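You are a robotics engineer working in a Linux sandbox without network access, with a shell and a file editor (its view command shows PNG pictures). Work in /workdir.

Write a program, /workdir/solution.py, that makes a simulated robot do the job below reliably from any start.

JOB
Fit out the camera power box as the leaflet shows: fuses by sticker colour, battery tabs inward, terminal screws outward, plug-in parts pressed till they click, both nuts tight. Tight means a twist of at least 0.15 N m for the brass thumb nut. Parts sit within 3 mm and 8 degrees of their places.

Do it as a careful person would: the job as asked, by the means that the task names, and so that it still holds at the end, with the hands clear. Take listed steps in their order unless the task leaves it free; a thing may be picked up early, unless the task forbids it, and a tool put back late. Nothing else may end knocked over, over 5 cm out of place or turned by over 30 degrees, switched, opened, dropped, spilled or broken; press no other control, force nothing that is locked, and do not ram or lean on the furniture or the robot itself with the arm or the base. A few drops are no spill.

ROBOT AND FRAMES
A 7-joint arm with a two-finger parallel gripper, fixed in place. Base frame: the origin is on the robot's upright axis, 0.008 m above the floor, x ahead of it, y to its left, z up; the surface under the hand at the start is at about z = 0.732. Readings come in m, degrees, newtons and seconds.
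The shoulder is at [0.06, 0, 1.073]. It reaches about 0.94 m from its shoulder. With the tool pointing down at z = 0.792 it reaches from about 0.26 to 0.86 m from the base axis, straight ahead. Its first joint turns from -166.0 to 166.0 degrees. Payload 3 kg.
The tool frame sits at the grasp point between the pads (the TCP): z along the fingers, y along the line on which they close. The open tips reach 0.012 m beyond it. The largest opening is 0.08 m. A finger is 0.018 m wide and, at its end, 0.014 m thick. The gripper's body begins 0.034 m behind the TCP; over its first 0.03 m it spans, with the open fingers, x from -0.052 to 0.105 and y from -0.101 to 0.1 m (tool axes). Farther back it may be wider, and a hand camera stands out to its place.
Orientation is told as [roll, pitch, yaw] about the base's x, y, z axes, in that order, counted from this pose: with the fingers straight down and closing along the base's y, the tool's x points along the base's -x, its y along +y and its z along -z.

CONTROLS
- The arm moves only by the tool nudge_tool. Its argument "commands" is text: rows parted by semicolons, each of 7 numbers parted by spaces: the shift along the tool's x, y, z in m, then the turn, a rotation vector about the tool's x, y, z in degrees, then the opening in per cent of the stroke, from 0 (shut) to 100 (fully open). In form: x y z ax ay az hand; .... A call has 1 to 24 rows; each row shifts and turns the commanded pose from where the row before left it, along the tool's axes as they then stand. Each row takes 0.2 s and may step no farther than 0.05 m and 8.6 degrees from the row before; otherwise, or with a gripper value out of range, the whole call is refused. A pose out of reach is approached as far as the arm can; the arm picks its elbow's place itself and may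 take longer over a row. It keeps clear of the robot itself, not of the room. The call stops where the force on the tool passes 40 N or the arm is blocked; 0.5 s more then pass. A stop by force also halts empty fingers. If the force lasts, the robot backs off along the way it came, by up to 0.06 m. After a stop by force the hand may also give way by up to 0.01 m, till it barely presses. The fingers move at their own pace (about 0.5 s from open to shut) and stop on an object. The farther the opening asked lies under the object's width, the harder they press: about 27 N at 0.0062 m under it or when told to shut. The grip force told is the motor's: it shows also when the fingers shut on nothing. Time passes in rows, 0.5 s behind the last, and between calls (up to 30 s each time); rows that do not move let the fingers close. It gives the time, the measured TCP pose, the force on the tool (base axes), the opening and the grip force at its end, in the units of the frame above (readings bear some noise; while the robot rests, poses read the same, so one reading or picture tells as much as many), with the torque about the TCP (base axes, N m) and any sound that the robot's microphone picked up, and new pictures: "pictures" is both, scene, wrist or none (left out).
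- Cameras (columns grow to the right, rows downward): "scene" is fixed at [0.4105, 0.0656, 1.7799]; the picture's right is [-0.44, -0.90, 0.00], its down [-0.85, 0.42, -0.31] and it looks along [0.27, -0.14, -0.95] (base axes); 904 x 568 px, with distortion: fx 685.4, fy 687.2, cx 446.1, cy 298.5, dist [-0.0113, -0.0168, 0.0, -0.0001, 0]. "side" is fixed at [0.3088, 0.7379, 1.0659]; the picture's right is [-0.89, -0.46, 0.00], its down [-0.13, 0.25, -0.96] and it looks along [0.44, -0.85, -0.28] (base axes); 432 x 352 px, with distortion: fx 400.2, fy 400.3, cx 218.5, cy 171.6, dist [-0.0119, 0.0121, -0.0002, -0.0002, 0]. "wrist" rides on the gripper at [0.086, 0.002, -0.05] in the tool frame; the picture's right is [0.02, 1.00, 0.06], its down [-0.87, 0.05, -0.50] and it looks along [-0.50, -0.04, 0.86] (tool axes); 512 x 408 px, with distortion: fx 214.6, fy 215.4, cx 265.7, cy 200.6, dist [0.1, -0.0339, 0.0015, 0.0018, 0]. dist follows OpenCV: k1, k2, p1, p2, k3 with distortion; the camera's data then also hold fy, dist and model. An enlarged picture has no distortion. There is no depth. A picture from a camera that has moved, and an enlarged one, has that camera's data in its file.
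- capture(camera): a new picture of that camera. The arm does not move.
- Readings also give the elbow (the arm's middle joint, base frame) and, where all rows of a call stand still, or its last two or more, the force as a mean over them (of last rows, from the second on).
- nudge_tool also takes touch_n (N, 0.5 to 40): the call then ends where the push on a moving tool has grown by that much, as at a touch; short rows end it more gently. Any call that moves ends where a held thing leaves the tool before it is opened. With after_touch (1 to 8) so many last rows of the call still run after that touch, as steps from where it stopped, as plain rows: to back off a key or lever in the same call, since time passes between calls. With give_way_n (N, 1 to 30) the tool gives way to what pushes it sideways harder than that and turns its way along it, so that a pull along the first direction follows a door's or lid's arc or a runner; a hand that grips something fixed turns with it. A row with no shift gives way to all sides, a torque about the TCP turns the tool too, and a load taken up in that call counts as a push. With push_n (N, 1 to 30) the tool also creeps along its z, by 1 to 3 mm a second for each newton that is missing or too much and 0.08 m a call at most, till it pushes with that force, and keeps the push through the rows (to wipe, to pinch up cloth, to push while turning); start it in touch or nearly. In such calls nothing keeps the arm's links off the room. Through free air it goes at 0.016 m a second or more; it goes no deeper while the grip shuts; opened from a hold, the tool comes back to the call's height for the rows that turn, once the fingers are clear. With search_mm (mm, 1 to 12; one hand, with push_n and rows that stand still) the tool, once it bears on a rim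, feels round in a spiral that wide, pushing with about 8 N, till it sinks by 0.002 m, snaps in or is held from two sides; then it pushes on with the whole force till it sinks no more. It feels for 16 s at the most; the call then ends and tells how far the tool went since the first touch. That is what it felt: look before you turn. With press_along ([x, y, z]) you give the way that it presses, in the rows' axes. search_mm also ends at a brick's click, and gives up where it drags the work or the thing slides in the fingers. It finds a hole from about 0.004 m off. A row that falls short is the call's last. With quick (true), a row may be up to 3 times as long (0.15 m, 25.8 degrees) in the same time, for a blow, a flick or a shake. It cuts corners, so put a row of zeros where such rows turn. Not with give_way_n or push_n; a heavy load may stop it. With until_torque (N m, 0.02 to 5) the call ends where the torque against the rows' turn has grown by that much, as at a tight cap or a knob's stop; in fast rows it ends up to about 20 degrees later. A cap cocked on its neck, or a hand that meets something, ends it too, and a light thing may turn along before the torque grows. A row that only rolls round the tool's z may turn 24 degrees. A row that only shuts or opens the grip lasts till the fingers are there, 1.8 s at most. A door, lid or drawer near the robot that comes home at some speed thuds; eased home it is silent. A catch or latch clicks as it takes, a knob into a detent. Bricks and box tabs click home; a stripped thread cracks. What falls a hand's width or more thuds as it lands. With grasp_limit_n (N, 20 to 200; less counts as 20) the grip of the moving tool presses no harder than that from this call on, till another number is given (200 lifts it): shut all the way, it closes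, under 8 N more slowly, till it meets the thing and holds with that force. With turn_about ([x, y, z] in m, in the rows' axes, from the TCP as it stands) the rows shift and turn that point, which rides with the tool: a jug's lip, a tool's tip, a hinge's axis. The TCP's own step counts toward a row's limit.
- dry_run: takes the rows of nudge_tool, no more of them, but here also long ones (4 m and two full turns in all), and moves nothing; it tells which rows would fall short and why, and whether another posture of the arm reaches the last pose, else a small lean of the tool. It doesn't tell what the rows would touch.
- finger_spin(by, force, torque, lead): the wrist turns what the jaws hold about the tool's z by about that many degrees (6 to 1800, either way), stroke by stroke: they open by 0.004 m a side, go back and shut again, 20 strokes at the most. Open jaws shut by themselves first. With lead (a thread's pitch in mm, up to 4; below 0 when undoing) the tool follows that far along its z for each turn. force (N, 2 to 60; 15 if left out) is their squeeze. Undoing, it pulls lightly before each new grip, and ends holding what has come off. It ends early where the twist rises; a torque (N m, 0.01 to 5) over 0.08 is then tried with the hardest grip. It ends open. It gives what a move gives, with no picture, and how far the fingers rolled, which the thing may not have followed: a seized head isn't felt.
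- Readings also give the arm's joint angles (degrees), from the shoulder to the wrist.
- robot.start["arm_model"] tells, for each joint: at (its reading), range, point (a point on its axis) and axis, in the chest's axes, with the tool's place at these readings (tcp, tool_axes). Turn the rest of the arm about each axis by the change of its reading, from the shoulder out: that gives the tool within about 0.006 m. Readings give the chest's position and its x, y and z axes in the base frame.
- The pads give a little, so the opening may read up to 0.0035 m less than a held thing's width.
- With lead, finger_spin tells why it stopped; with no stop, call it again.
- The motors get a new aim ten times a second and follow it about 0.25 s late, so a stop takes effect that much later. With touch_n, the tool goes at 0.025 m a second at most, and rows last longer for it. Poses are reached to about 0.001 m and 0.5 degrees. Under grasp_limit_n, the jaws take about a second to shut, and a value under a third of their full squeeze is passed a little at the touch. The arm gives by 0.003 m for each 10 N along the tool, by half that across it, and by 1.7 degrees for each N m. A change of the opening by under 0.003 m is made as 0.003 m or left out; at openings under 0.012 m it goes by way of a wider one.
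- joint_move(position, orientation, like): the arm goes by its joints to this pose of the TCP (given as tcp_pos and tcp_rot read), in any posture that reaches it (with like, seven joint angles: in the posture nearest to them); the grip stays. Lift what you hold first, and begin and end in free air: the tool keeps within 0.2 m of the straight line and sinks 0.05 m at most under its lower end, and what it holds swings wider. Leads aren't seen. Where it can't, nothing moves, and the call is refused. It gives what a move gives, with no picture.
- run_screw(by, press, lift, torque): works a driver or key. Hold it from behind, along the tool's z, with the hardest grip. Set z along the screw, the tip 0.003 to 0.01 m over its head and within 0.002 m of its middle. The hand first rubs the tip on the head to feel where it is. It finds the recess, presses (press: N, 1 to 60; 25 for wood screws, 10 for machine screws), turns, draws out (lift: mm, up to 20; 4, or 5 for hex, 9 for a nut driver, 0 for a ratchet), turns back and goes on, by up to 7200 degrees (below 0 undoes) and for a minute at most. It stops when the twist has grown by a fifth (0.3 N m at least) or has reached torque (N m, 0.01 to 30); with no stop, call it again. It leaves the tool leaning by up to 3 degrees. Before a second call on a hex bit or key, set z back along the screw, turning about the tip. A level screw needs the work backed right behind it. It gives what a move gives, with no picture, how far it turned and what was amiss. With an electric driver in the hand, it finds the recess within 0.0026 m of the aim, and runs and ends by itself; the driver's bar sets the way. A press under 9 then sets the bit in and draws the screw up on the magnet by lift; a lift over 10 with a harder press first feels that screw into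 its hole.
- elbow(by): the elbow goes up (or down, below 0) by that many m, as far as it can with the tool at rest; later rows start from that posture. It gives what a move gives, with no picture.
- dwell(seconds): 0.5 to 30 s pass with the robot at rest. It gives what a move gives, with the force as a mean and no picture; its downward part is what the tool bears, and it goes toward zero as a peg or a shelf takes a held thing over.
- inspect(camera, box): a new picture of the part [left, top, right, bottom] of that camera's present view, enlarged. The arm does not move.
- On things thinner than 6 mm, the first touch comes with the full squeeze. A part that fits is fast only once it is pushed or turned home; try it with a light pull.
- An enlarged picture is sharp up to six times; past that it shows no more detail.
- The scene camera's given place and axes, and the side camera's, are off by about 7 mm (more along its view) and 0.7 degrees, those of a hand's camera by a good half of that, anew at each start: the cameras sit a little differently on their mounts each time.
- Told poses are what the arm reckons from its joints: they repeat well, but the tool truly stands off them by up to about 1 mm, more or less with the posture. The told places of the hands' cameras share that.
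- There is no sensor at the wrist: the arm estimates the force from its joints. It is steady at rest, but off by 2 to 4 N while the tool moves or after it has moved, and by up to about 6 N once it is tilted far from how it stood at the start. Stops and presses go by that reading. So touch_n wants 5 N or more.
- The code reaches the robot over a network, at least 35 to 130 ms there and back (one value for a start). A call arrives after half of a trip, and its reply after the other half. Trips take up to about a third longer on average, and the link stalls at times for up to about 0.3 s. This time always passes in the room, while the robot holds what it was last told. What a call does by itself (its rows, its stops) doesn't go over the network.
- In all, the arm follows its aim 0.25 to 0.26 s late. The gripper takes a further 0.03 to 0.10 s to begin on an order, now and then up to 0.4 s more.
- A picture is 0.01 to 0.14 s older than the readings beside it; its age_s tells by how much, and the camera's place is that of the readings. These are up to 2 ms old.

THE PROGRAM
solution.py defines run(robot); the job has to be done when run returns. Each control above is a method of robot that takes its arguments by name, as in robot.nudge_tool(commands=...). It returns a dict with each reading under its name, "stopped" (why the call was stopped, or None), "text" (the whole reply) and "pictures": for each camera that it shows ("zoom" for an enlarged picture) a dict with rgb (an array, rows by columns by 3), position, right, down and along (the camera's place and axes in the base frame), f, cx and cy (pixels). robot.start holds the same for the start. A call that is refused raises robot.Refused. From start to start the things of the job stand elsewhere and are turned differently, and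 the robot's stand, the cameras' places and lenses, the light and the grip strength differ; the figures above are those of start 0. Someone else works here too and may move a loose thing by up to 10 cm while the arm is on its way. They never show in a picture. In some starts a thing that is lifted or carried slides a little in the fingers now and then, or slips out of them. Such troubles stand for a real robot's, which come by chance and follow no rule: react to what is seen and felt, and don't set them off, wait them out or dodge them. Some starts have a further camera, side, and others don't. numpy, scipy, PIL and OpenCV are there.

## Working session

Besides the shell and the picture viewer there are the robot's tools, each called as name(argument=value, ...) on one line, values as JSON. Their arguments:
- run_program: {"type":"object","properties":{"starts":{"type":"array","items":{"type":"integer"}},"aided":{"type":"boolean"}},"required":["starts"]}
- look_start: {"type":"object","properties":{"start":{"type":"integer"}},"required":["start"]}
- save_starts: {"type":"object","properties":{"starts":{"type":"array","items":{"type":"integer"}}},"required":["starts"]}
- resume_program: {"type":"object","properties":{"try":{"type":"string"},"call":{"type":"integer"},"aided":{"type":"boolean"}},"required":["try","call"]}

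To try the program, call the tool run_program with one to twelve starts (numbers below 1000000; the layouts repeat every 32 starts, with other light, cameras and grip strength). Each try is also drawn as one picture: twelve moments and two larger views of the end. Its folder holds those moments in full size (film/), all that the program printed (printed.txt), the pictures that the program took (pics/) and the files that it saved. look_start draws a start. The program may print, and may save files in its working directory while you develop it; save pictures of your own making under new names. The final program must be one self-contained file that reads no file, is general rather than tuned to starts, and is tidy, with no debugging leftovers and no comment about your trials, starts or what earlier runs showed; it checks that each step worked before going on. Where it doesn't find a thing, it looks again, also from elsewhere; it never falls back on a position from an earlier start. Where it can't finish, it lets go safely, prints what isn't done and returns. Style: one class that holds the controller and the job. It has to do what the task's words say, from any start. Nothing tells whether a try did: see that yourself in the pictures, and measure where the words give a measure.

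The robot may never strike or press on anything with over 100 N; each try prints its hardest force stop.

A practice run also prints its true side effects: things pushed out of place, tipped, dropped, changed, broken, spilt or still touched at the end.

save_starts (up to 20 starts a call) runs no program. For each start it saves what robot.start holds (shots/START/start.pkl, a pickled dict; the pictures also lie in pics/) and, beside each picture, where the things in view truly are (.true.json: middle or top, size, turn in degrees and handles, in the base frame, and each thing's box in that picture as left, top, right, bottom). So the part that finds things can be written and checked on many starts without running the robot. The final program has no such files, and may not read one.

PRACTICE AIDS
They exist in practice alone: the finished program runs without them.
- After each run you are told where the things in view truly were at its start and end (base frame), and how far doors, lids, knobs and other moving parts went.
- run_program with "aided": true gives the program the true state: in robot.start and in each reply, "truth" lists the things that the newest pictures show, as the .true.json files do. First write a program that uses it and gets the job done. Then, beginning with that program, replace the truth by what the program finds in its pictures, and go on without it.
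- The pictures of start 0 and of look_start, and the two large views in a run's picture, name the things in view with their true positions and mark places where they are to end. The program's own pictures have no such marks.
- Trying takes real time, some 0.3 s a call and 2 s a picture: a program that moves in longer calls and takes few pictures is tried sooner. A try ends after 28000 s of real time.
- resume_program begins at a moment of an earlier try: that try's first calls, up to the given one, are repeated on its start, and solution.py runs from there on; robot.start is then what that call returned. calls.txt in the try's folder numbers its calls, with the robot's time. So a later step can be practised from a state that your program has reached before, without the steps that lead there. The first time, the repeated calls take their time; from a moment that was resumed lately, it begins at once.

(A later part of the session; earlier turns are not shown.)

run_program(starts=[33,79])

```text
start 33: the program ran to its end; ended at 2131 s after 1025 calls; force stops 0; side effects: none; picture: runs/036_start33/film.png
truly, at the start (base frame, m): stand-by battery middle [0.758, 0.395, 0.783], turned 81.0 degrees; battery strap middle [0.657, 0.307, 0.769], turned 114.0 degrees; orange fuse middle [0.238, 0.795, 0.76], turned -145.0 degrees; terminal block middle [0.214, 0.584, 0.765], turned -5.0 degrees; purple fuse middle [0.152, 0.817, 0.751], turned 107.0 degrees; terminal block middle [0.251, 0.672, 0.765], turned -128.0 degrees; red fuse middle [0.3, 0.685, 0.769], turned -44.0 degrees; terminal block middle [0.179, 0.56, 0.756], turned -57.0 degrees; red fuse middle [0.324, 0.661, 0.769], turned -44.0 degrees; terminal block middle [0.271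, 0.629, 0.765], turned 90.0 degrees; orange fuse middle [0.29, 0.66, 0.76], turned 66.0 degrees; terminal block middle [0.115, 0.794, 0.756], turned -105.0 degrees; purple fuse middle [0.199, 0.752, 0.76], turned -163.0 degrees; terminal block middle [0.111, 0.621, 0.756], turned -155.0 degrees; relay middle [0.541, 0.327, 0.771], turned -112.0 degrees; supply module middle [0.335, 0.825, 0.772], turned -35.0 degrees
truly, at the end (base frame, m): stand-by battery middle [0.554, 0.53, 0.786], turned -44.0 degrees; battery strap middle [0.555, 0.531, 0.814], turned 135.0 degrees; orange fuse middle [0.465, 0.521, 0.784], turned -45.0 degrees; terminal block middle [0.39, 0.536, 0.783], turned -44.0 degrees; purple fuse middle [0.487, 0.498, 0.784], turned -44.0 degrees; terminal block middle [0.344, 0.581, 0.783], turned -45.0 degrees; red fuse middle [0.419, 0.566, 0.784], turned -45.0 degrees; terminal block middle [0.413, 0.514, 0.783], turned -45.0 degrees; red fuse middle [0.442, 0.543, 0.784], turned -45.0 degrees; terminal block middle [0.367, 0.559, 0.783], turned -44.0 degrees; orange fuse middle [0.374, 0.61, 0.784], turned -45.0 degrees; terminal block middle [0.436, 0.491, 0.783], turned -45.0 degrees; purple fuse middle [0.396, 0.588, 0.784], turned -44.0 degrees; terminal block middle [0.458, 0.469, 0.783], turned -45.0 degrees; relay middle [0.517, 0.439, 0.785], turned -134.0 degrees; supply module middle [0.447, 0.636, 0.776], turned -45.0 degrees
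Trying again: the fingers did not take the nut
The power box is fitted out.

start 79: the program ran to its end; ended at 2169 s after 1091 calls; force stops 0; side effects: none; picture: runs/036_start79/film.png
truly, at the start (base frame, m): stand-by battery middle [0.732, -0.259, 0.777], turned 160.0 degrees; battery strap middle [0.655, -0.268, 0.763], turned 86.0 degrees; orange fuse middle [0.634, 0.309, 0.762], turned -88.0 degrees; terminal block middle [0.528, 0.272, 0.759], turned -51.0 degrees; purple fuse middle [0.65, 0.363, 0.754], turned 1.0 degrees; terminal block middle [0.511, 0.372, 0.759], turned -178.0 degrees; red fuse middle [0.636, 0.396, 0.754], turned 94.0 degrees; terminal block middle [0.576, 0.371, 0.759], turned 65.0 degrees; red fuse middle [0.638, 0.202, 0.762], turned -88.0 degrees; terminal block middle [0.547, 0.425, 0.749], turned 45.0 degrees; orange fuse middle [0.635, 0.274, 0.762], turned -88.0 degrees; terminal block middle [0.587, 0.301, 0.759], turned 103.0 degrees; purple fuse middle [0.67, 0.255, 0.754], turned 30.0 degrees; terminal block middle [0.517, 0.231, 0.759], turned 173.0 degrees; relay middle [0.592, -0.189, 0.765], turned 179.0 degrees; supply module middle [0.787, 0.267, 0.766], turned 168.0 degrees
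truly, at the end (base frame, m): stand-by battery middle [0.719, -0.057, 0.781], turned -87.0 degrees; battery strap middle [0.719, -0.058, 0.809], turned 92.0 degrees; orange fuse middle [0.645, -0.001, 0.778], turned -88.0 degrees; terminal block middle [0.603, -0.036, 0.777], turned -87.0 degrees; purple fuse middle [0.641, 0.097, 0.778], turned -87.0 degrees; terminal block middle [0.601, 0.03, 0.777], turned -88.0 degrees; red fuse middle [0.643, 0.031, 0.778], turned -88.0 degrees; terminal block middle [0.599, 0.062, 0.777], turned -88.0 degrees; red fuse middle [0.642, 0.064, 0.778], turned -88.0 degrees; terminal block middle [0.598, 0.095, 0.777], turned -88.0 degrees; orange fuse middle [0.639, 0.13, 0.778], turned -88.0 degrees; terminal block middle [0.596, 0.128, 0.777], turned -88.0 degrees; purple fuse middle [0.646, -0.034, 0.778], turned -88.0 degrees; terminal block middle [0.602, -0.003, 0.777], turned -88.0 degrees; relay middle [0.626, -0.1, 0.779], turned 92.0 degrees; supply module middle [0.712, 0.097, 0.771], turned 92.0 degrees
Trying again: the fingers did not take the relay
Trying again: the purple fuse slipped out of the fingers
Trying again: the terminal slipped out of the fingers
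Trying again: the terminal slipped out of the fingers
Trying again: the terminal slipped out of the fingers
The power box is fitted out.
```

```bash
cd /workdir && for n in 33 79; do echo == $n; grep -hE 'BOX|DONE' runs/036_start$n/log.txt | sed -E 's/^[0-9]+ +//; s/DONE (\w+ )?(\w+) \[.*/\2/; s/BOX //' | tr '\n' ';'; echo; grep -h spin runs/036_start$n/log.txt | cut -c1-70 | tr -s ' ' | tr '\n' ';'; echo; done
```

```text
== 33
[-0.16, 0.23] 0.02 0.79;[0.18, -0.12] -0.02 0.79;supply;[-0.05, 0.05] 0.0 0.80;battery;[0.12, 0.19] -0.03 0.81;strap;[-0.19, 0.06] 0.02 0.81;nut;[0.05, -0.32] 0.03 0.81;[-0.08, 0.06] -0.0 0.82;[0.02, -0.02] 0.01 0.81;nut;[0.0, -0.44] -0.25 0.82;relay;[-0.17, -0.04] 0.0 0.81;fuse;[-0.03, 0.0] 0.0 0.82;fuse;[-0.12, 0.0] 0.02 0.80;fuse;[0.02, 0.11] 0.01 0.78;fuse;[0.14, 0.15] -0.03 0.80;[-0.0, -0.09] 0.03 0.81;fuse;[-0.3, 0.02] -0.03 0.80;fuse;[0.26, -0.03] -0.01 0.81;terminal;[0.05, 0.08] -0.0 0.80;terminal;[-0.02, 0.0] -0.01 0.81;terminal;[-0.08, 0.2] 0.02 0.81;terminal;[0.04, -0.03] -0.02 0.79;terminal;[0.07, -0.05] 0.0 0.80;terminal;
275 spin 900 ['900.0'] [];276 spin 900 ['900.0'] [];340 spin 900 ['900.0'] [];342 spin 900 ['900.0'] [];350 spin 700 ['281.0'] ['stopped: the twist at the wrist rose to t;351 spin 70 ['17.0'] ['stopped: the twist at the wrist rose to the;355 spin 700 ['256.0'] ['stopped: the twist at the wrist rose to t;356 spin 70 ['17.0'] ['stopped: the twist at the wrist rose to the;363 spin 700 ['31.0'] ['stopped: the twist at the wrist rose to th;364 spin 70 ['0.0'] ['stopped: the twist at the wrist rose to the ;
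== 79
[0.09, 0.39] -0.03 0.82;[-0.04, -0.15] -0.02 0.82;supply;[-0.16, -0.23] 0.05 0.83;battery;[0.18, 0.37] 0.01 0.82;strap;[-0.07, -0.25] 0.02 0.81;nut;[0.05, -0.04] -0.02 0.84;nut;[-0.14, -0.41] -0.12 0.83;[-0.21, -0.03] 0.0 0.84;[-0.15, 0.06] -0.0 0.83;relay;[0.15, -0.14] -0.03 0.83;fuse;[-0.06, 0.02] 0.0 0.83;fuse;[-0.08, -0.08] 0.03 0.81;fuse;[-0.23, 0.04] 0.01 0.81;[0.29, 0.11] -0.05 0.83;[-0.08, -0.1] 0.01 0.82;fuse;[-0.19, 0.05] 0.03 0.82;[0.3, -0.16] -0.03 0.80;fuse;[-0.21, 0.21] 0.01 0.81;fuse;[0.06, 0.08] -0.01 0.80;[0.03, 0.12] 0.03 0.79;[-0.24, -0.19] -0.01 0.80;terminal;[0.25, -0.08] 0.0 0.81;[-0.08, 0.05] -0.02 0.81;[0.22, 0.11] 0.01 0.78;[0.05, -0.04] 0.0 0.80;terminal;[-0.25, 0.0] -0.0 0.79;terminal;[0.08, -0.07] -0.02 0.79;terminal;[0.08, -0.18] 0.07 0.79;terminal;[0.02, 0.06] 0.01 0.78;[0.07, 0.04] -0.02 0.78;[-0.17, -0.03] -0.02 0.78;terminal;
246 spin 900 ['900.0'] [];247 spin 900 ['900.0'] [];271 spin 900 ['900.0'] [];273 spin 900 ['900.0'] [];280 spin 700 ['700.0'] [];282 spin 700 ['64.0'] ['stopped: the twist at the wrist rose to th;283 spin 70 ['2.0'] ['stopped: the twist at the wrist rose to the ;287 spin 700 ['669.0'] ['stopped: the twist at the wrist rose to t;288 spin 70 ['18.0'] ['stopped: the twist at the wrist rose to the;293 spin 700 ['2.0'] ['stopped: the twist at the wrist rose to the;294 spin 70 ['70.0'] [];
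```

View /workdir/runs/036_start79/film.png

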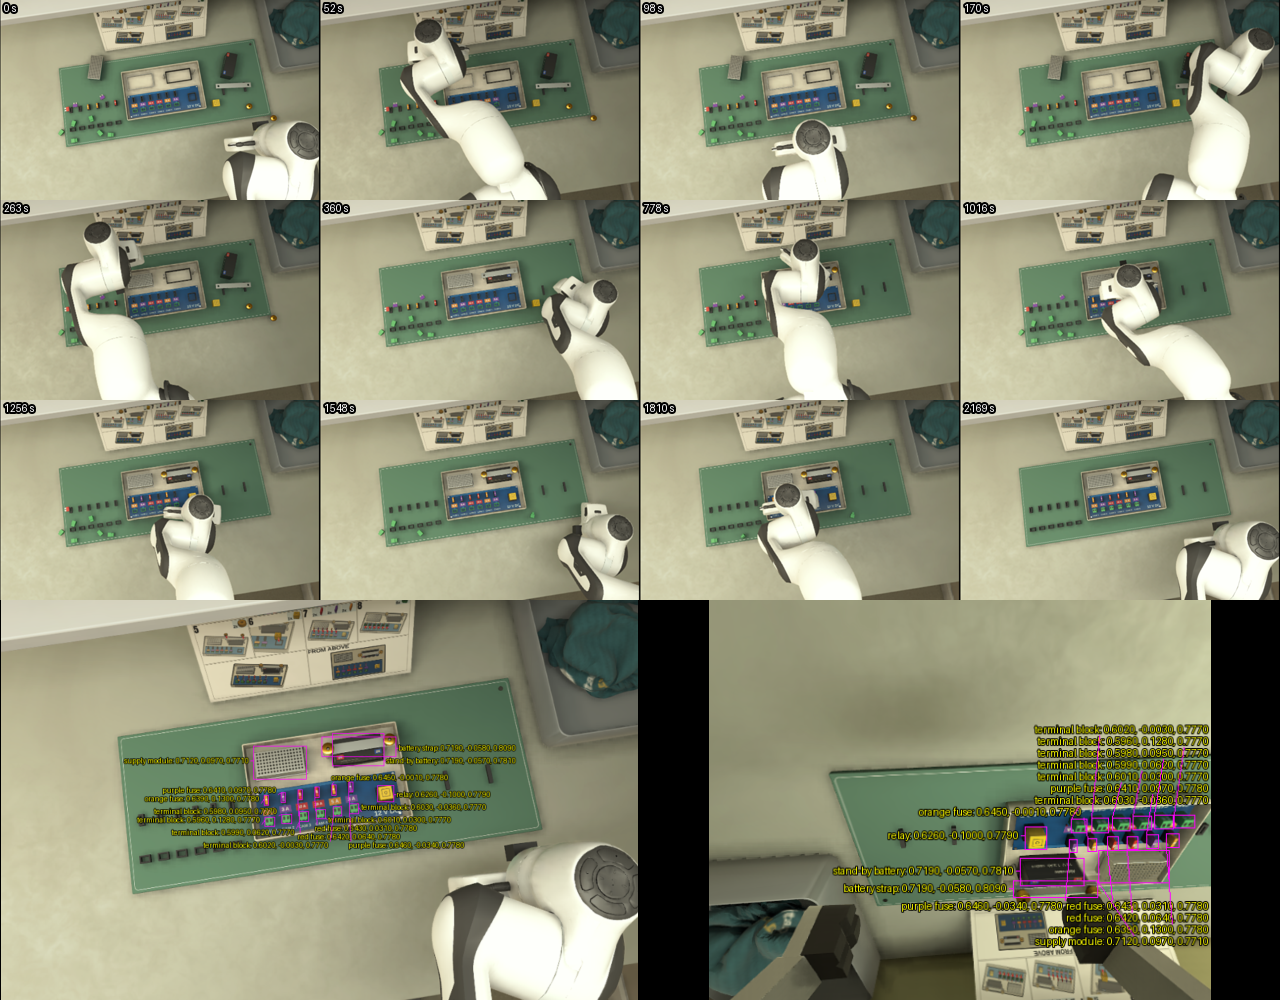

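run_program(starts=[16,17,18,19,20,21])

```text
start 16: the program ran to its end; ended at 866 s after 507 calls; force stops 0; side effects: none; picture: runs/037_start16/film.png
truly, at the start (base frame, m): stand-by battery middle [0.862, 0.224, 0.766], turned 83.0 degrees; battery strap middle [0.782, 0.158, 0.753], turned 140.0 degrees; orange fuse middle [0.477, 0.603, 0.744], turned 103.0 degrees; terminal block middle [0.311, 0.55, 0.749], turned 146.0 degrees; purple fuse middle [0.338, 0.69, 0.744], turned -14.0 degrees; terminal block middle [0.411, 0.473, 0.749], turned 62.0 degrees; red fuse middle [0.39, 0.619, 0.744], turned -165.0 degrees; terminal block middle [0.285, 0.604, 0.749], turned 18.0 degrees; red fuse middle [0.461, 0.632, 0.744], turned -168.0 degrees; terminal block middle [0.354, 0.541, 0.749], turned -51.0 degrees; orange fuse middle [0.504, 0.616, 0.744], turned 116.0 degrees; terminal block middle [0.441, 0.539, 0.749], turned 3.0 degrees; purple fuse middle [0.382, 0.761, 0.734], turned -48.0 degrees; terminal block middle [0.339, 0.45, 0.739], turned 161.0 degrees; relay middle [0.795, 0.256, 0.755], turned 51.0 degrees; supply module middle [0.584, 0.684, 0.756], turned 135.0 degrees
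truly, at the end (base frame, m): stand-by battery middle [0.862, 0.224, 0.766], turned 83.0 degrees; battery strap middle [0.782, 0.158, 0.753], turned 140.0 degrees; orange fuse middle [0.477, 0.603, 0.744], turned 103.0 degrees; terminal block middle [0.311, 0.55, 0.749], turned 146.0 degrees; purple fuse middle [0.338, 0.69, 0.744], turned -14.0 degrees; terminal block middle [0.411, 0.473, 0.749], turned 62.0 degrees; red fuse middle [0.39, 0.619, 0.744], turned -165.0 degrees; terminal block middle [0.285, 0.604, 0.749], turned 18.0 degrees; red fuse middle [0.461, 0.632, 0.744], turned -168.0 degrees; terminal block middle [0.354, 0.541, 0.749], turned -51.0 degrees; orange fuse middle [0.504, 0.616, 0.744], turned 116.0 degrees; terminal block middle [0.441, 0.539, 0.749], turned 3.0 degrees; purple fuse middle [0.382, 0.761, 0.734], turned -48.0 degrees; terminal block middle [0.339, 0.45, 0.739], turned 161.0 degrees; relay middle [0.795, 0.256, 0.755], turned 51.0 degrees; supply module middle [0.584, 0.684, 0.756], turned 135.0 degrees
Trying again: no way was found to take the supply
Trying again: no way was found to take the supply
Trying again: no way was found to take the supply
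Trying again: no way was found to take the supply
Trying again: no way was found to take the supply
Trying again: no way was found to take the supply
Trying again: no way was found to take the supply
Trying again: no way was found to take the supply
Trying again: no way was found to take the supply
Trying again: no way was found to take the supply
Trying again: no way was found to take the supply
Trying again: no way was found to take the supply
Trying again: no way was found to take the supply
Not done: supply, battery, strap, nut, nut, relay, orange fuse, purple fuse, red fuse, red fuse, orange fuse, purple fuse, terminal, terminal, terminal, terminal, terminal, terminal, tightening a nut, tightening a nut.

start 17: the program ran to its end; ended at 2011 s after 972 calls; force stops 0; side effects: none; picture: runs/037_start17/film.png
truly, at the start (base frame, m): stand-by battery middle [0.719, -0.422, 0.784], turned 58.0 degrees; battery strap middle [0.63, -0.406, 0.77], turned -115.0 degrees; orange fuse middle [0.723, 0.225, 0.761], turned -109.0 degrees; terminal block middle [0.571, 0.27, 0.766], turned -6.0 degrees; purple fuse middle [0.676, 0.166, 0.761], turned -104.0 degrees; terminal block middle [0.597, 0.193, 0.766], turned 176.0 degrees; red fuse middle [0.675, 0.112, 0.761], turned -19.0 degrees; terminal block middle [0.494, 0.185, 0.756], turned 169.0 degrees; red fuse middle [0.648, 0.061, 0.769], turned -90.0 degrees; terminal block middle [0.516, 0.299, 0.756], turned -104.0 degrees; orange fuse middle [0.641, 0.113, 0.761], turned -73.0 degrees; terminal block middle [0.539, 0.257, 0.766], turned -118.0 degrees; purple fuse middle [0.666, 0.219, 0.761], turned -91.0 degrees; terminal block middle [0.526, 0.068, 0.766], turned 104.0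 degrees; relay middle [0.578, -0.374, 0.772], turned 111.0 degrees; supply module middle [0.749, 0.134, 0.773], turned -157.0 degrees
truly, at the end (base frame, m): stand-by battery middle [0.714, -0.2, 0.787], turned -91.0 degrees; battery strap middle [0.714, -0.199, 0.816], turned -91.0 degrees; orange fuse middle [0.645, -0.141, 0.784], turned -91.0 degrees; terminal block middle [0.603, -0.043, 0.784], turned -91.0 degrees; purple fuse middle [0.644, -0.173, 0.784], turned -91.0 degrees; terminal block middle [0.603, -0.076, 0.784], turned -91.0 degrees; red fuse middle [0.645, -0.108, 0.784], turned -91.0 degrees; terminal block middle [0.602, -0.173, 0.784], turned -90.0 degrees; red fuse middle [0.645, -0.076, 0.784], turned -91.0 degrees; terminal block middle [0.602, -0.14, 0.784], turned -91.0 degrees; orange fuse middle [0.646, -0.011, 0.785], turned -90.0 degrees; terminal block middle [0.603, -0.108, 0.784], turned -91.0 degrees; purple fuse middle [0.645, -0.044, 0.785], turned -91.0 degrees; terminal block middle [0.604, -0.011, 0.784], turned -90.0 degrees; relay middle [0.621, -0.237, 0.785], turned 90.0 degrees; supply module middle [0.716, -0.047, 0.777], turned -91.0 degrees
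Trying again: no way was found to take the strap
The power box is fitted out.

start 18: the program ran to its end; ended at 583 s after 371 calls; force stops 0; side effects: none; picture: runs/037_start18/film.png
truly, at the start (base frame, m): stand-by battery middle [0.793, 0.304, 0.774], turned 81.0 degrees; battery strap middle [0.73, 0.232, 0.76], turned -45.0 degrees; orange fuse middle [0.408, 0.654, 0.751], turned -4.0 degrees; terminal block middle [0.261, 0.489, 0.746], turned 164.0 degrees; purple fuse middle [0.3, 0.65, 0.751], turned 46.0 degrees; terminal block middle [0.243, 0.69, 0.756], turned 153.0 degrees; red fuse middle [0.327, 0.72, 0.751], turned 83.0 degrees; terminal block middle [0.317, 0.593, 0.756], turned -136.0 degrees; red fuse middle [0.404, 0.583, 0.759], turned -45.0 degrees; terminal block middle [0.258, 0.575, 0.756], turned -39.0 degrees; orange fuse middle [0.353, 0.634, 0.759], turned -45.0 degrees; terminal block middle [0.208, 0.718, 0.747], turned 4.0 degrees; purple fuse middle [0.352, 0.68, 0.751], turned 21.0 degrees; terminal block middle [0.288, 0.518, 0.756], turned 160.0 degrees; relay middle [0.688, 0.324, 0.762], turned -157.0 degrees; supply module middle [0.461, 0.764, 0.763], turned -38.0 degrees
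truly, at the end (base frame, m): stand-by battery middle [0.793, 0.304, 0.774], turned 81.0 degrees; battery strap middle [0.73, 0.232, 0.76], turned -45.0 degrees; orange fuse middle [0.408, 0.654, 0.751], turned -4.0 degrees; terminal block middle [0.261, 0.489, 0.746], turned 164.0 degrees; purple fuse middle [0.3, 0.65, 0.751], turned 46.0 degrees; terminal block middle [0.243, 0.69, 0.756], turned 153.0 degrees; red fuse middle [0.327, 0.72, 0.751], turned 83.0 degrees; terminal block middle [0.317, 0.593, 0.756], turned -136.0 degrees; red fuse middle [0.404, 0.583, 0.759], turned -45.0 degrees; terminal block middle [0.258, 0.575, 0.756], turned -39.0 degrees; orange fuse middle [0.353, 0.634, 0.759], turned -45.0 degrees; terminal block middle [0.208, 0.718, 0.747], turned 4.0 degrees; purple fuse middle [0.352, 0.68, 0.751], turned 21.0 degrees; terminal block middle [0.288, 0.518, 0.756], turned 160.0 degrees; relay middle [0.688, 0.324, 0.762], turned -157.0 degrees; supply module middle [0.461, 0.764, 0.763], turned -38.0 degrees
Trying again: no way was found to take the supply
Trying again: no way was found to take the supply
Trying again: no way was found to take the supply
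Trying again: no way was found to take the supply
Trying again: no way was found to take the supply
Trying again: no way was found to take the supply
Trying again: no way was found to take the supply
Trying again: no way was found to take the supply
Trying again: no way was found to take the supply
Trying again: no way was found to take the supply
Trying again: no way was found to take the supply
Trying again: no way was found to take the supply
Trying again: no way was found to take the supply
Not done: supply, battery, strap, nut, nut, relay, orange fuse, purple fuse, red fuse, red fuse, orange fuse, purple fuse, terminal, terminal, terminal, terminal, terminal, terminal, tightening a nut, tightening a nut.

start 19: the program ran to its end; ended at 1554 s after 790 calls; force stops 0; side effects: none; picture: runs/037_start19/film.png
truly, at the start (base frame, m): stand-by battery middle [0.866, 0.27, 0.776], turned 81.0 degrees; battery strap middle [0.818, 0.198, 0.763], turned -32.0 degrees; orange fuse middle [0.448, 0.632, 0.753], turned 111.0 degrees; terminal block middle [0.361, 0.522, 0.758], turned 89.0 degrees; purple fuse middle [0.402, 0.74, 0.753], turned 1.0 degrees; terminal block middle [0.368, 0.555, 0.758], turned -167.0 degrees; red fuse middle [0.474, 0.61, 0.753], turned -139.0 degrees; terminal block middle [0.263, 0.613, 0.758], turned -173.0 degrees; red fuse middle [0.493, 0.534, 0.753], turned -180.0 degrees; terminal block middle [0.382, 0.609, 0.758], turned -134.0 degrees; orange fuse middle [0.339, 0.685, 0.753], turned -81.0 degrees; terminal block middle [0.306, 0.613, 0.758], turned -165.0 degrees; purple fuse middle [0.497, 0.637, 0.753], turned -161.0 degrees; terminal block middle [0.411, 0.488, 0.758], turned 7.0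 degrees; relay middle [0.692, 0.216, 0.765], turned 28.0 degrees; supply module middle [0.555, 0.676, 0.766], turned 139.0 degrees
truly, at the end (base frame, m): stand-by battery middle [0.733, 0.417, 0.78], turned -46.0 degrees; battery strap middle [0.733, 0.418, 0.81], turned -46.0 degrees; orange fuse middle [0.448, 0.632, 0.753], turned 111.0 degrees; terminal block middle [0.361, 0.522, 0.758], turned 89.0 degrees; purple fuse middle [0.402, 0.74, 0.753], turned 1.0 degrees; terminal block middle [0.368, 0.555, 0.758], turned -167.0 degrees; red fuse middle [0.474, 0.61, 0.753], turned -139.0 degrees; terminal block middle [0.263, 0.613, 0.758], turned -173.0 degrees; red fuse middle [0.493, 0.534, 0.753], turned -180.0 degrees; terminal block middle [0.382, 0.609, 0.758], turned -134.0 degrees; orange fuse middle [0.339, 0.685, 0.753], turned -81.0 degrees; terminal block middle [0.306, 0.613, 0.758], turned -165.0 degrees; purple fuse middle [0.497, 0.637, 0.753], turned -161.0 degrees; terminal block middle [0.411, 0.488, 0.758], turned 7.0 degrees; relay middle [0.692, 0.216, 0.765], turned 28.0 degrees; supply module middle [0.624, 0.529, 0.77], turned 134.0 degrees
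Trying again: the supply slipped out of the fingers
Trying again: the fingers did not get round the battery
Trying again: the battery slipped out of the fingers
Trying again: the nut slipped out of the fingers
Trying again: no way was found to take the nut
Trying again: no way was found to take the nut
Trying again: no way was found to take the nut
Trying again: no way was found to take the nut
Trying again: no way was found to take the nut
Trying again: no way was found to take the nut
Trying again: no way was found to take the nut
Trying again: no way was found to take the nut
Not done: nut, relay, orange fuse, purple fuse, red fuse, red fuse, orange fuse, purple fuse, terminal, terminal, terminal, terminal, terminal, terminal, tightening a nut, tightening a nut.

start 20: the program ran to its end; ended at 2091 s after 999 calls; force stops 0; side effects: none; picture: runs/037_start20/film.png
truly, at the start (base frame, m): stand-by battery middle [0.764, -0.329, 0.783], turned 3.0 degrees; battery strap middle [0.618, -0.416, 0.768], turned -64.0 degrees; orange fuse middle [0.662, 0.199, 0.768], turned -92.0 degrees; terminal block middle [0.51, 0.311, 0.755], turned 45.0 degrees; purple fuse middle [0.719, 0.292, 0.759], turned -174.0 degrees; terminal block middle [0.629, 0.241, 0.764], turned 18.0 degrees; red fuse middle [0.698, 0.214, 0.759], turned -108.0 degrees; terminal block middle [0.501, 0.116, 0.755], turned 64.0 degrees; red fuse middle [0.649, 0.146, 0.759], turned -18.0 degrees; terminal block middle [0.606, 0.302, 0.764], turned -65.0 degrees; orange fuse middle [0.709, 0.245, 0.759], turned -111.0 degrees; terminal block middle [0.617, 0.176, 0.764], turned 96.0 degrees; purple fuse middle [0.697, 0.169, 0.759], turned -73.0 degrees;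 terminal block middle [0.558, 0.144, 0.764], turned -82.0 degrees; relay middle [0.519, -0.298, 0.771], turned 162.0 degrees; supply module middle [0.753, 0.171, 0.772], turned 76.0 degrees
truly, at the end (base frame, m): stand-by battery middle [0.716, -0.179, 0.786], turned -93.0 degrees; battery strap middle [0.717, -0.181, 0.816], turned -93.0 degrees; orange fuse middle [0.652, 0.017, 0.784], turned -92.0 degrees; terminal block middle [0.603, -0.115, 0.783], turned -93.0 degrees; purple fuse middle [0.645, -0.15, 0.784], turned -93.0 degrees; terminal block middle [0.606, -0.048, 0.783], turned -92.0 degrees; red fuse middle [0.649, -0.05, 0.784], turned -93.0 degrees; terminal block middle [0.601, -0.148, 0.783], turned -93.0 degrees; red fuse middle [0.648, -0.083, 0.784], turned -93.0 degrees; terminal block middle [0.604, -0.082, 0.783], turned -93.0 degrees; orange fuse middle [0.646, -0.117, 0.784], turned -92.0 degrees; terminal block middle [0.609, 0.019, 0.783], turned -92.0 degrees; purple fuse middle [0.651, -0.017, 0.784], turned -93.0 degrees; terminal block middle [0.607, -0.015, 0.783], turned -92.0 degrees; relay middle [0.619, -0.215, 0.785], turned 87.0 degrees; supply module middle [0.723, -0.023, 0.776], turned 87.0 degrees
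Trying again: the fingers did not get round the red fuse
Trying again: the terminal slipped out of the fingers
The power box is fitted out.

start 21: the program ran to its end; ended at 2697 s after 2272 calls; force stops 0; side effects: none; picture: runs/037_start21/film.png
truly, at the start (base frame, m): stand-by battery middle [0.716, -0.312, 0.771], turned 174.0 degrees; battery strap middle [0.609, -0.257, 0.758], turned 98.0 degrees; orange fuse middle [0.669, 0.287, 0.757], turned -94.0 degrees; terminal block middle [0.488, 0.227, 0.744], turned 65.0 degrees; purple fuse middle [0.673, 0.431, 0.74], turned -141.0 degrees; terminal block middle [0.621, 0.187, 0.754], turned 89.0 degrees; red fuse middle [0.664, 0.219, 0.757], turned -94.0 degrees; terminal block middle [0.602, 0.406, 0.744], turned 117.0 degrees; red fuse middle [0.661, 0.185, 0.757], turned -94.0 degrees; terminal block middle [0.546, 0.308, 0.754], turned -35.0 degrees; orange fuse middle [0.666, 0.253, 0.757], turned -94.0 degrees; terminal block middle [0.578, 0.285, 0.754], turned -1.0 degrees; purple fuse middle [0.704, 0.338, 0.749], turned -15.0 degrees; terminal block middle [0.636, 0.304, 0.754], turned -62.0 degrees; relay middle [0.569, -0.307, 0.76], turned -64.0 degrees; supply module middle [0.788, 0.195, 0.76], turned 115.0 degrees
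truly, at the end (base frame, m): stand-by battery middle [0.708, -0.07, 0.774], turned -95.0 degrees; battery strap middle [0.709, -0.071, 0.802], turned 85.0 degrees; orange fuse middle [0.654, 0.116, 0.772], turned -94.0 degrees; terminal block middle [0.488, 0.227, 0.744], turned 65.0 degrees; purple fuse middle [0.641, -0.041, 0.772], turned -94.0 degrees; terminal block middle [0.613, 0.119, 0.771], turned -95.0 degrees; red fuse middle [0.649, 0.053, 0.772], turned -95.0 degrees; terminal block middle [0.602, 0.406, 0.744], turned 117.0 degrees; red fuse middle [0.647, 0.022, 0.772], turned -94.0 degrees; terminal block middle [0.546, 0.308, 0.754], turned -35.0 degrees; orange fuse middle [0.644, -0.009, 0.772], turned -94.0 degrees; terminal block middle [0.578, 0.285, 0.754], turned -1.0 degrees; purple fuse middle [0.651, 0.085, 0.772], turned -94.0 degrees; terminal block middle [0.433, -0.307, 0.748], turned -10.0 degrees; relay middle [0.615, -0.101, 0.773], turned -5.0 degrees; supply module middle [0.719, 0.077, 0.764], turned 85.0 degrees
Trying again: the hand met something on its way down
Trying again: the hand met something on its way down
Trying again: the terminal is no longer where it was
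Trying again: the hand met something on its way down
Trying again: the hand met something on its way down
Trying again: the hand met something on its way down
Trying again: the fingers did not get round the terminal
Trying again: the hand met something on its way down
Trying again: the fingers did not get round the terminal
Trying again: the hand met something on its way down
Trying again: the hand met something on its way down
Trying again: the terminal is no longer where it was
Trying again: the terminal is no longer where it was
Trying again: the hand met something on its way down
Trying again: the hand met something on its way down
Trying again: the terminal is no longer where it was
Trying again: the hand met something on its way down
Trying again: the hand met something on its way down
Trying again: the hand met something on its way down
Trying again: the hand met something on its way down
Trying again: the terminal is no longer where it was
Trying again: the hand met something on its way down
Trying again: the hand met something on its way down
Trying again: the terminal is no longer where it was
Trying again: the terminal is no longer where it was
Trying again: the hand met something on its way down
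Trying again: the terminal is no longer where it was
Trying again: the hand met something on its way down
Trying again: the hand met something on its way down
Trying again: the terminal is no longer where it was
Trying again: the hand met something on its way down
Trying again: the terminal is no longer where it was
Trying again: the hand met something on its way down
Trying again: the terminal is no longer where it was
Trying again: the terminal is no longer where it was
Trying again: the hand met something on its way down
Trying again: the terminal is no longer where it was
Not done: terminal, terminal, terminal, terminal, terminal.
```

```bash
cd /workdir; f(){ grep -v -e BOX -e '>> the tool went' -e 'it sank' $1 | cut -c1-150; }; echo == 21; f runs/037_start21/log.txt | grep -n -m1 '!!' ; f runs/037_start21/log.txt | grep -B8 -A32 -m1 '!!'; echo == 19;  f runs/037_start19/log.txt | sed -n '/search end/,$p' | head -64
```

```text
== 21
132:632 !! Trying again: the hand met something on its way down
624     >> out of reach, approached as far as the arm can: row 11 (row 11: joint 5, 6, 7 at its end (1 is at the shoulder); short by 0.006 m and 7.0 d
626     >> out of reach, approached as far as the arm can: row 1 (row 1: joint 5, 6 at its end (1 is at the shoulder); short by 0.004 m and 4.0 degree
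628     >> out of reach, approached as far as the arm can: row 2 (row 2: joint 5, 6 at its end (1 is at the shoulder); short by 0.019 m and 5.0 degree
629   study [ 390. -180.   -9.] terminal 0.77 up [-0.08, 0.92, 0.39] moved [ 1.   5.6 -5.3] 104
629 MOVE terminal [ 391. -174.  -15.] table t-17/r5>t50/r0 cx o8,8 [ 390. -180.   -8.] t=1342
630     >> out of reach, approached as far as the arm can: row 3 (row 3: joint 6, 7 at its end (1 is at the shoulder); short by 0.002 m and 4.0 degree
632     >> out of reach, approached as far as the arm can: row 1 (row 1: joint 6, 7 at its end (1 is at the shoulder); short by 0.002 m and 3.0 degree
632   gap 22.4 for 14.0 short [-10.4  16.9  58.9] [2.3 2.  0.3]
632 !! Trying again: the hand met something on its way down
633     >> out of reach, approached as far as the arm can: row 2 (row 2: joint 6, 7 at its end (1 is at the shoulder); short by 0.013 m and 0.0 degree
634     >> out of reach, approached as far as the arm can: row 2 (row 2: joint 6, 7 at its end (1 is at the shoulder); short by 0.011 m and 3.0 degree
636     >> out of reach, approached as far as the arm can: row 5 (row 5: joint 5, 6 at its end (1 is at the shoulder); short by 0.032 m and 2.0 degree
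637 search
638     >> out of reach, approached as far as the arm can: row 2 (row 2: joint 5, 6 at its end (1 is at the shoulder); short by 0.025 m and 5.0 degree
640     >> out of reach, approached as far as the arm can: row 2 (row 2: joint 5, 6 at its end (1 is at the shoulder); short by 0.036 m and 3.0 degree
642     >> out of reach, approached as far as the arm can: row 3 (row 3: joint 5, 6 at its end (1 is at the shoulder); short by 0.031 m and 2.0 degree
644     >> out of reach, approached as far as the arm can: row 2 (row 2: joint 5, 6 at its end (1 is at the shoulder); short by 0.033 m and 2.0 degree
646     >> out of reach, approached as far as the arm can: row 2 (row 2: joint 5, 6 at its end (1 is at the shoulder); short by 0.011 m and 1.0 degree
648     >> out of reach, approached as far as the arm can: row 2 (row 2: joint 5, 6 at its end (1 is at the shoulder); short by 0.033 m and 1.0 degree
649 search end, missing []
650     >> out of reach, approached as far as the arm can: row 2 (row 2: joint 5, 6 at its end (1 is at the shoulder); short by 0.033 m and 5.0 degree
652     >> out of reach, approached as far as the arm can: row 2 (row 2: joint 5, 6 at its end (1 is at the shoulder); short by 0.034 m and 3.0 degree
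654     >> out of reach, approached as far as the arm can: row 3 (row 3: joint 5, 6 at its end (1 is at the shoulder); short by 0.01 m and 2.0 degrees
656     >> out of reach, approached as far as the arm can: row 2 (row 2: joint 5, 6 at its end (1 is at the shoulder); short by 0.019 m and 2.0 degree
657   study [ 392. -173.  -15.] terminal 0.93 up [-0.0, 0.0, 1.0] moved [-0.8 -5.4  5.5] 104
657 MOVE terminal [ 392. -179.   -9.] seat t-0/r0>t0/r-0 cx o8,4 [-51. -23.  16.] t=1363
658     >> out of reach, approached as far as the arm can: row 5 (row 5: joint 6, 7 at its end (1 is at the shoulder); short by 0.009 m and 8.0 degree
660   gap 22.8 for 14.0 short [-57.  -32.6  36.8] [1.1 1.3 0.2]
660 !! Trying again: the hand met something on its way down
661     >> out of reach, approached as far as the arm can: row 2 (row 2: joint 6, 7 at its end (1 is at the shoulder); short by 0.012 m and 1.0 degree
662     >> out of reach, approached as far as the arm can: row 3 (row 3: joint 6, 7 at its end (1 is at the shoulder); short by 0.039 m and 8.0 degree
664     >> out of reach, approached as far as the arm can: row 1 (row 1: joint 6, 7 at its end (1 is at the shoulder); short by 0.022 m and 3.0 degree
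666     >> out of reach, approached as far as the arm can: row 6 (row 6: joint 5, 6 at its end (1 is at the shoulder); short by 0.032 m and 2.0 degree
667 search
668     >> out of reach, approached as far as the arm can: row 2 (row 2: joint 5, 6 at its end (1 is at the shoulder); short by 0.034 m and 5.0 degree
670     >> out of reach, approached as far as the arm can: row 2 (row 2: joint 5, 6 at its end (1 is at the shoulder); short by 0.035 m and 3.0 degree
672     >> out of reach, approached as far as the arm can: row 2 (row 2: joint 5, 6 at its end (1 is at the shoulder); short by 0.022 m and 1.0 degree
674     >> out of reach, approached as far as the arm can: row 2 (row 2: joint 5, 6 at its end (1 is at the shoulder); short by 0.033 m and 3.0 degree
676     >> out of reach, approached as far as the arm can: row 2 (row 2: joint 5, 6 at its end (1 is at the shoulder); short by 0.021 m and 1.0 degree
678     >> out of reach, approached as far as the arm can: row 2 (row 2: joint 5, 6 at its end (1 is at the shoulder); short by 0.033 m and 1.0 degree
679 search end, missing []
== 19
136 search end, missing []
145   study [-205.  149.    0.] supply 0.75 up [-0.0, 0.0, 1.0] moved [-0.3  0.1 -0.2] 0
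145 MOVE supply [-205.  149.   -0.] table* t-14/r-8>t-12/r-0 cy o5,5 [ 240. -240.   -9.] t=245
153     >> stopped in row 24: the held thing left the tool; the commanded pose is now the measured one
153 !! Trying again: the supply slipped out of the fingers
157 search
165   study [ 220. -214.   -9.] supply 0.70 up [0.0, 0.0, 1.0]
178 search end, missing []
187   study [ 220. -214.   -9.] supply 0.70 up [-0.0, -0.0, 1.0] moved [ 0.4  0.  -0.3] 0
187 MOVE supply [ 220. -214.  -10.] seat t0/r-0>t-0/r-0 cy o8,5 [-48.  95.   4.] t=326
199     >> heard: snap
199   plug_in True True calls 7 [ 0.1  0.3 -0.1] [ 0.6  0.3 -0.7]
206   study [-48.  96.   4.] supply 0.67 up [-0.0, -0.0, 1.0] moved [ 0.   0.  -0.1] 0
206   DONE supply [ 0.2  0.4 -0.2] 0.4
215   study [315.  89.  11.] battery 0.65 up [-0.0, 0.0, 1.0] moved [ 0.1 -0.2 -0. ] 0
215 MOVE battery [315.  89.  11.] table* t-26/r0>t-26/r0 cy o8,8 [ 240. -240.    2.] t=390
220   gap 65.4 for 57.0 short [ 0.5  0.  19.8] [-1.   0.7  2.8]
220 !! Trying again: the fingers did not get round the battery
225 search
231   study [315.  89.  11.] battery 0.67 up [-0.0, 0.0, 1.0] moved [51.6 27.5  0.5] 1
244 search end, missing []
252   study [368. 117.  12.] battery 0.70 up [-0.0, -0.0, 1.0] moved [-0.6  0.9 -0.6] 0
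252 MOVE battery [368. 118.  11.] table* t-34/r-25>t-26/r0 cy o5,5 [ 270. -270.    2.] t=463
258     >> stopped in row 2: the held thing left the tool; the commanded pose is now the measured one
258   gap 34.1 for 75.2 short [-1.6  0.5 15.4] [-0.6  3.6  1.7]
258 !! Trying again: the battery slipped out of the fingers
264 search
273   study [379. 127.   2.] battery 0.67 up [0.0, 0.0, 1.0]
283 search end, missing []
291   study [374. 119.  12.] battery 0.69 up [-0.0, -0.0, 1.0] moved [ 0.2  0.6 -0.3] 0
291 MOVE battery [374. 119.  11.] table* t-34/r-13>t-31/r0 cy o8,8 [ 270. -270.    2.] t=539
306   study [ 270. -269.   15.] battery 0.74 up [0.0, -0.0, 1.0] moved [ -0.5  -5.2 -13.8] 0
306 MOVE battery [ 270. -275.    1.] seat t-0/r-0>t0/r0 cy o8,8 [112.  95.  15.] t=574
316   feel_in True calls 5 [-0.  -0.1  0.2] [-1.3 -0.1 -3.4]
325   study [112.  95.  16.] battery 0.66 up [0.0, 0.0, 1.0] moved [ 0.7  0.2 -0. ] 0
325   DONE battery [0.6 0.1 0.1] 0.2
334   study [334.   3.  -2.] strap 0.86 up [-0.0, 0.0, 1.0] moved [ 0.1 -0.4 -0.9] 0
334 MOVE strap [334.   2.  -3.] seat t0/r0>t0/r-0 cy o5,8 [112.  95.  45.] t=630
345   feel_in True calls 3 [-0.6  0.3  0.1] [ 1.1 -0.9  1.5]
351   study [111.  96.  45.] strap 0.75 up [0.0, 0.0, 1.0] moved [ 0.5  0.1 -0.3] 0
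351   DONE strap [-0.1  0.4 -0.2] 0.1
360   study [336. -43.  -4.] nut 0.73 up [-0.0, 0.0, 1.0] moved [0.1 0.  0.1] 7
360 MOVE nut [336. -43.  -4.] seat t-0/r0>t-0/r-0 cx o8,8 [51. 95. 60.] t=676
372   feel_in True calls 6 [-0.2  0.2 -0.3] [2.4 0.1 0.1]
373     spin 900 ['900.0'] []
374     spin 900 ['900.0'] []
380   study [51. 95. 60.] nut 0.73 up [-0.0, 0.0, 1.0] moved [0.1 0.2 1.1] 1
380   DONE nut [0.1 0.2 1.1] 0.7
389   study [ 394. -138.  -14.] nut 0.76 up [-0.0, 0.0, 1.0] moved [-0.2 -0.1  0.9] 15
389 MOVE nut [ 394. -138.  -14.] table t0/r0>t0/r-0 cy o8,8 [ 240. -240.  -13.] t=842
396     >> stopped in row 11: the held thing left the tool; the commanded pose is now the measured one
396 !! Trying again: the nut slipped out of the fingers
401 search
407   study [ 243. -238.  -16.] nut 0.78 up [-0.0, -0.0, 1.0]
423   study [-217.   81.  -12.] purple fuse 0.77 up [-0.0, 1.0, 0.0] moved [-0.2  0.1 -0. ] 0
423 search end, missing []
436   study [ 239. -241.  -14.] nut 0.76 up [-0.0, 0.0, 1.0] moved [ 0.3  0.3 -0.9] 1
436 MOVE nut [ 240. -240.  -15.] table t0/r-0>t0/r0 cx o8,8 [ 240. -240.  -13.] t=921
450   study [ 240. -240.  -14.] nut 0.76 up [-0.0, -0.0, 1.0] moved [-0.3  0.4 -0.4] 13
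454 !! Trying again: no way was found to take the nut
458 search
477 search end, missing []
485   study [ 240. -239.  -15.] nut 0.75 up [0.0, 0.0, 1.0] moved [-0.  -0.2  0.6] 0
485 MOVE nut [ 240. -239.  -14.] table t-0/r0>t-0/r0 cx o8,8 [ 240. -240.  -13.] t=1006
```

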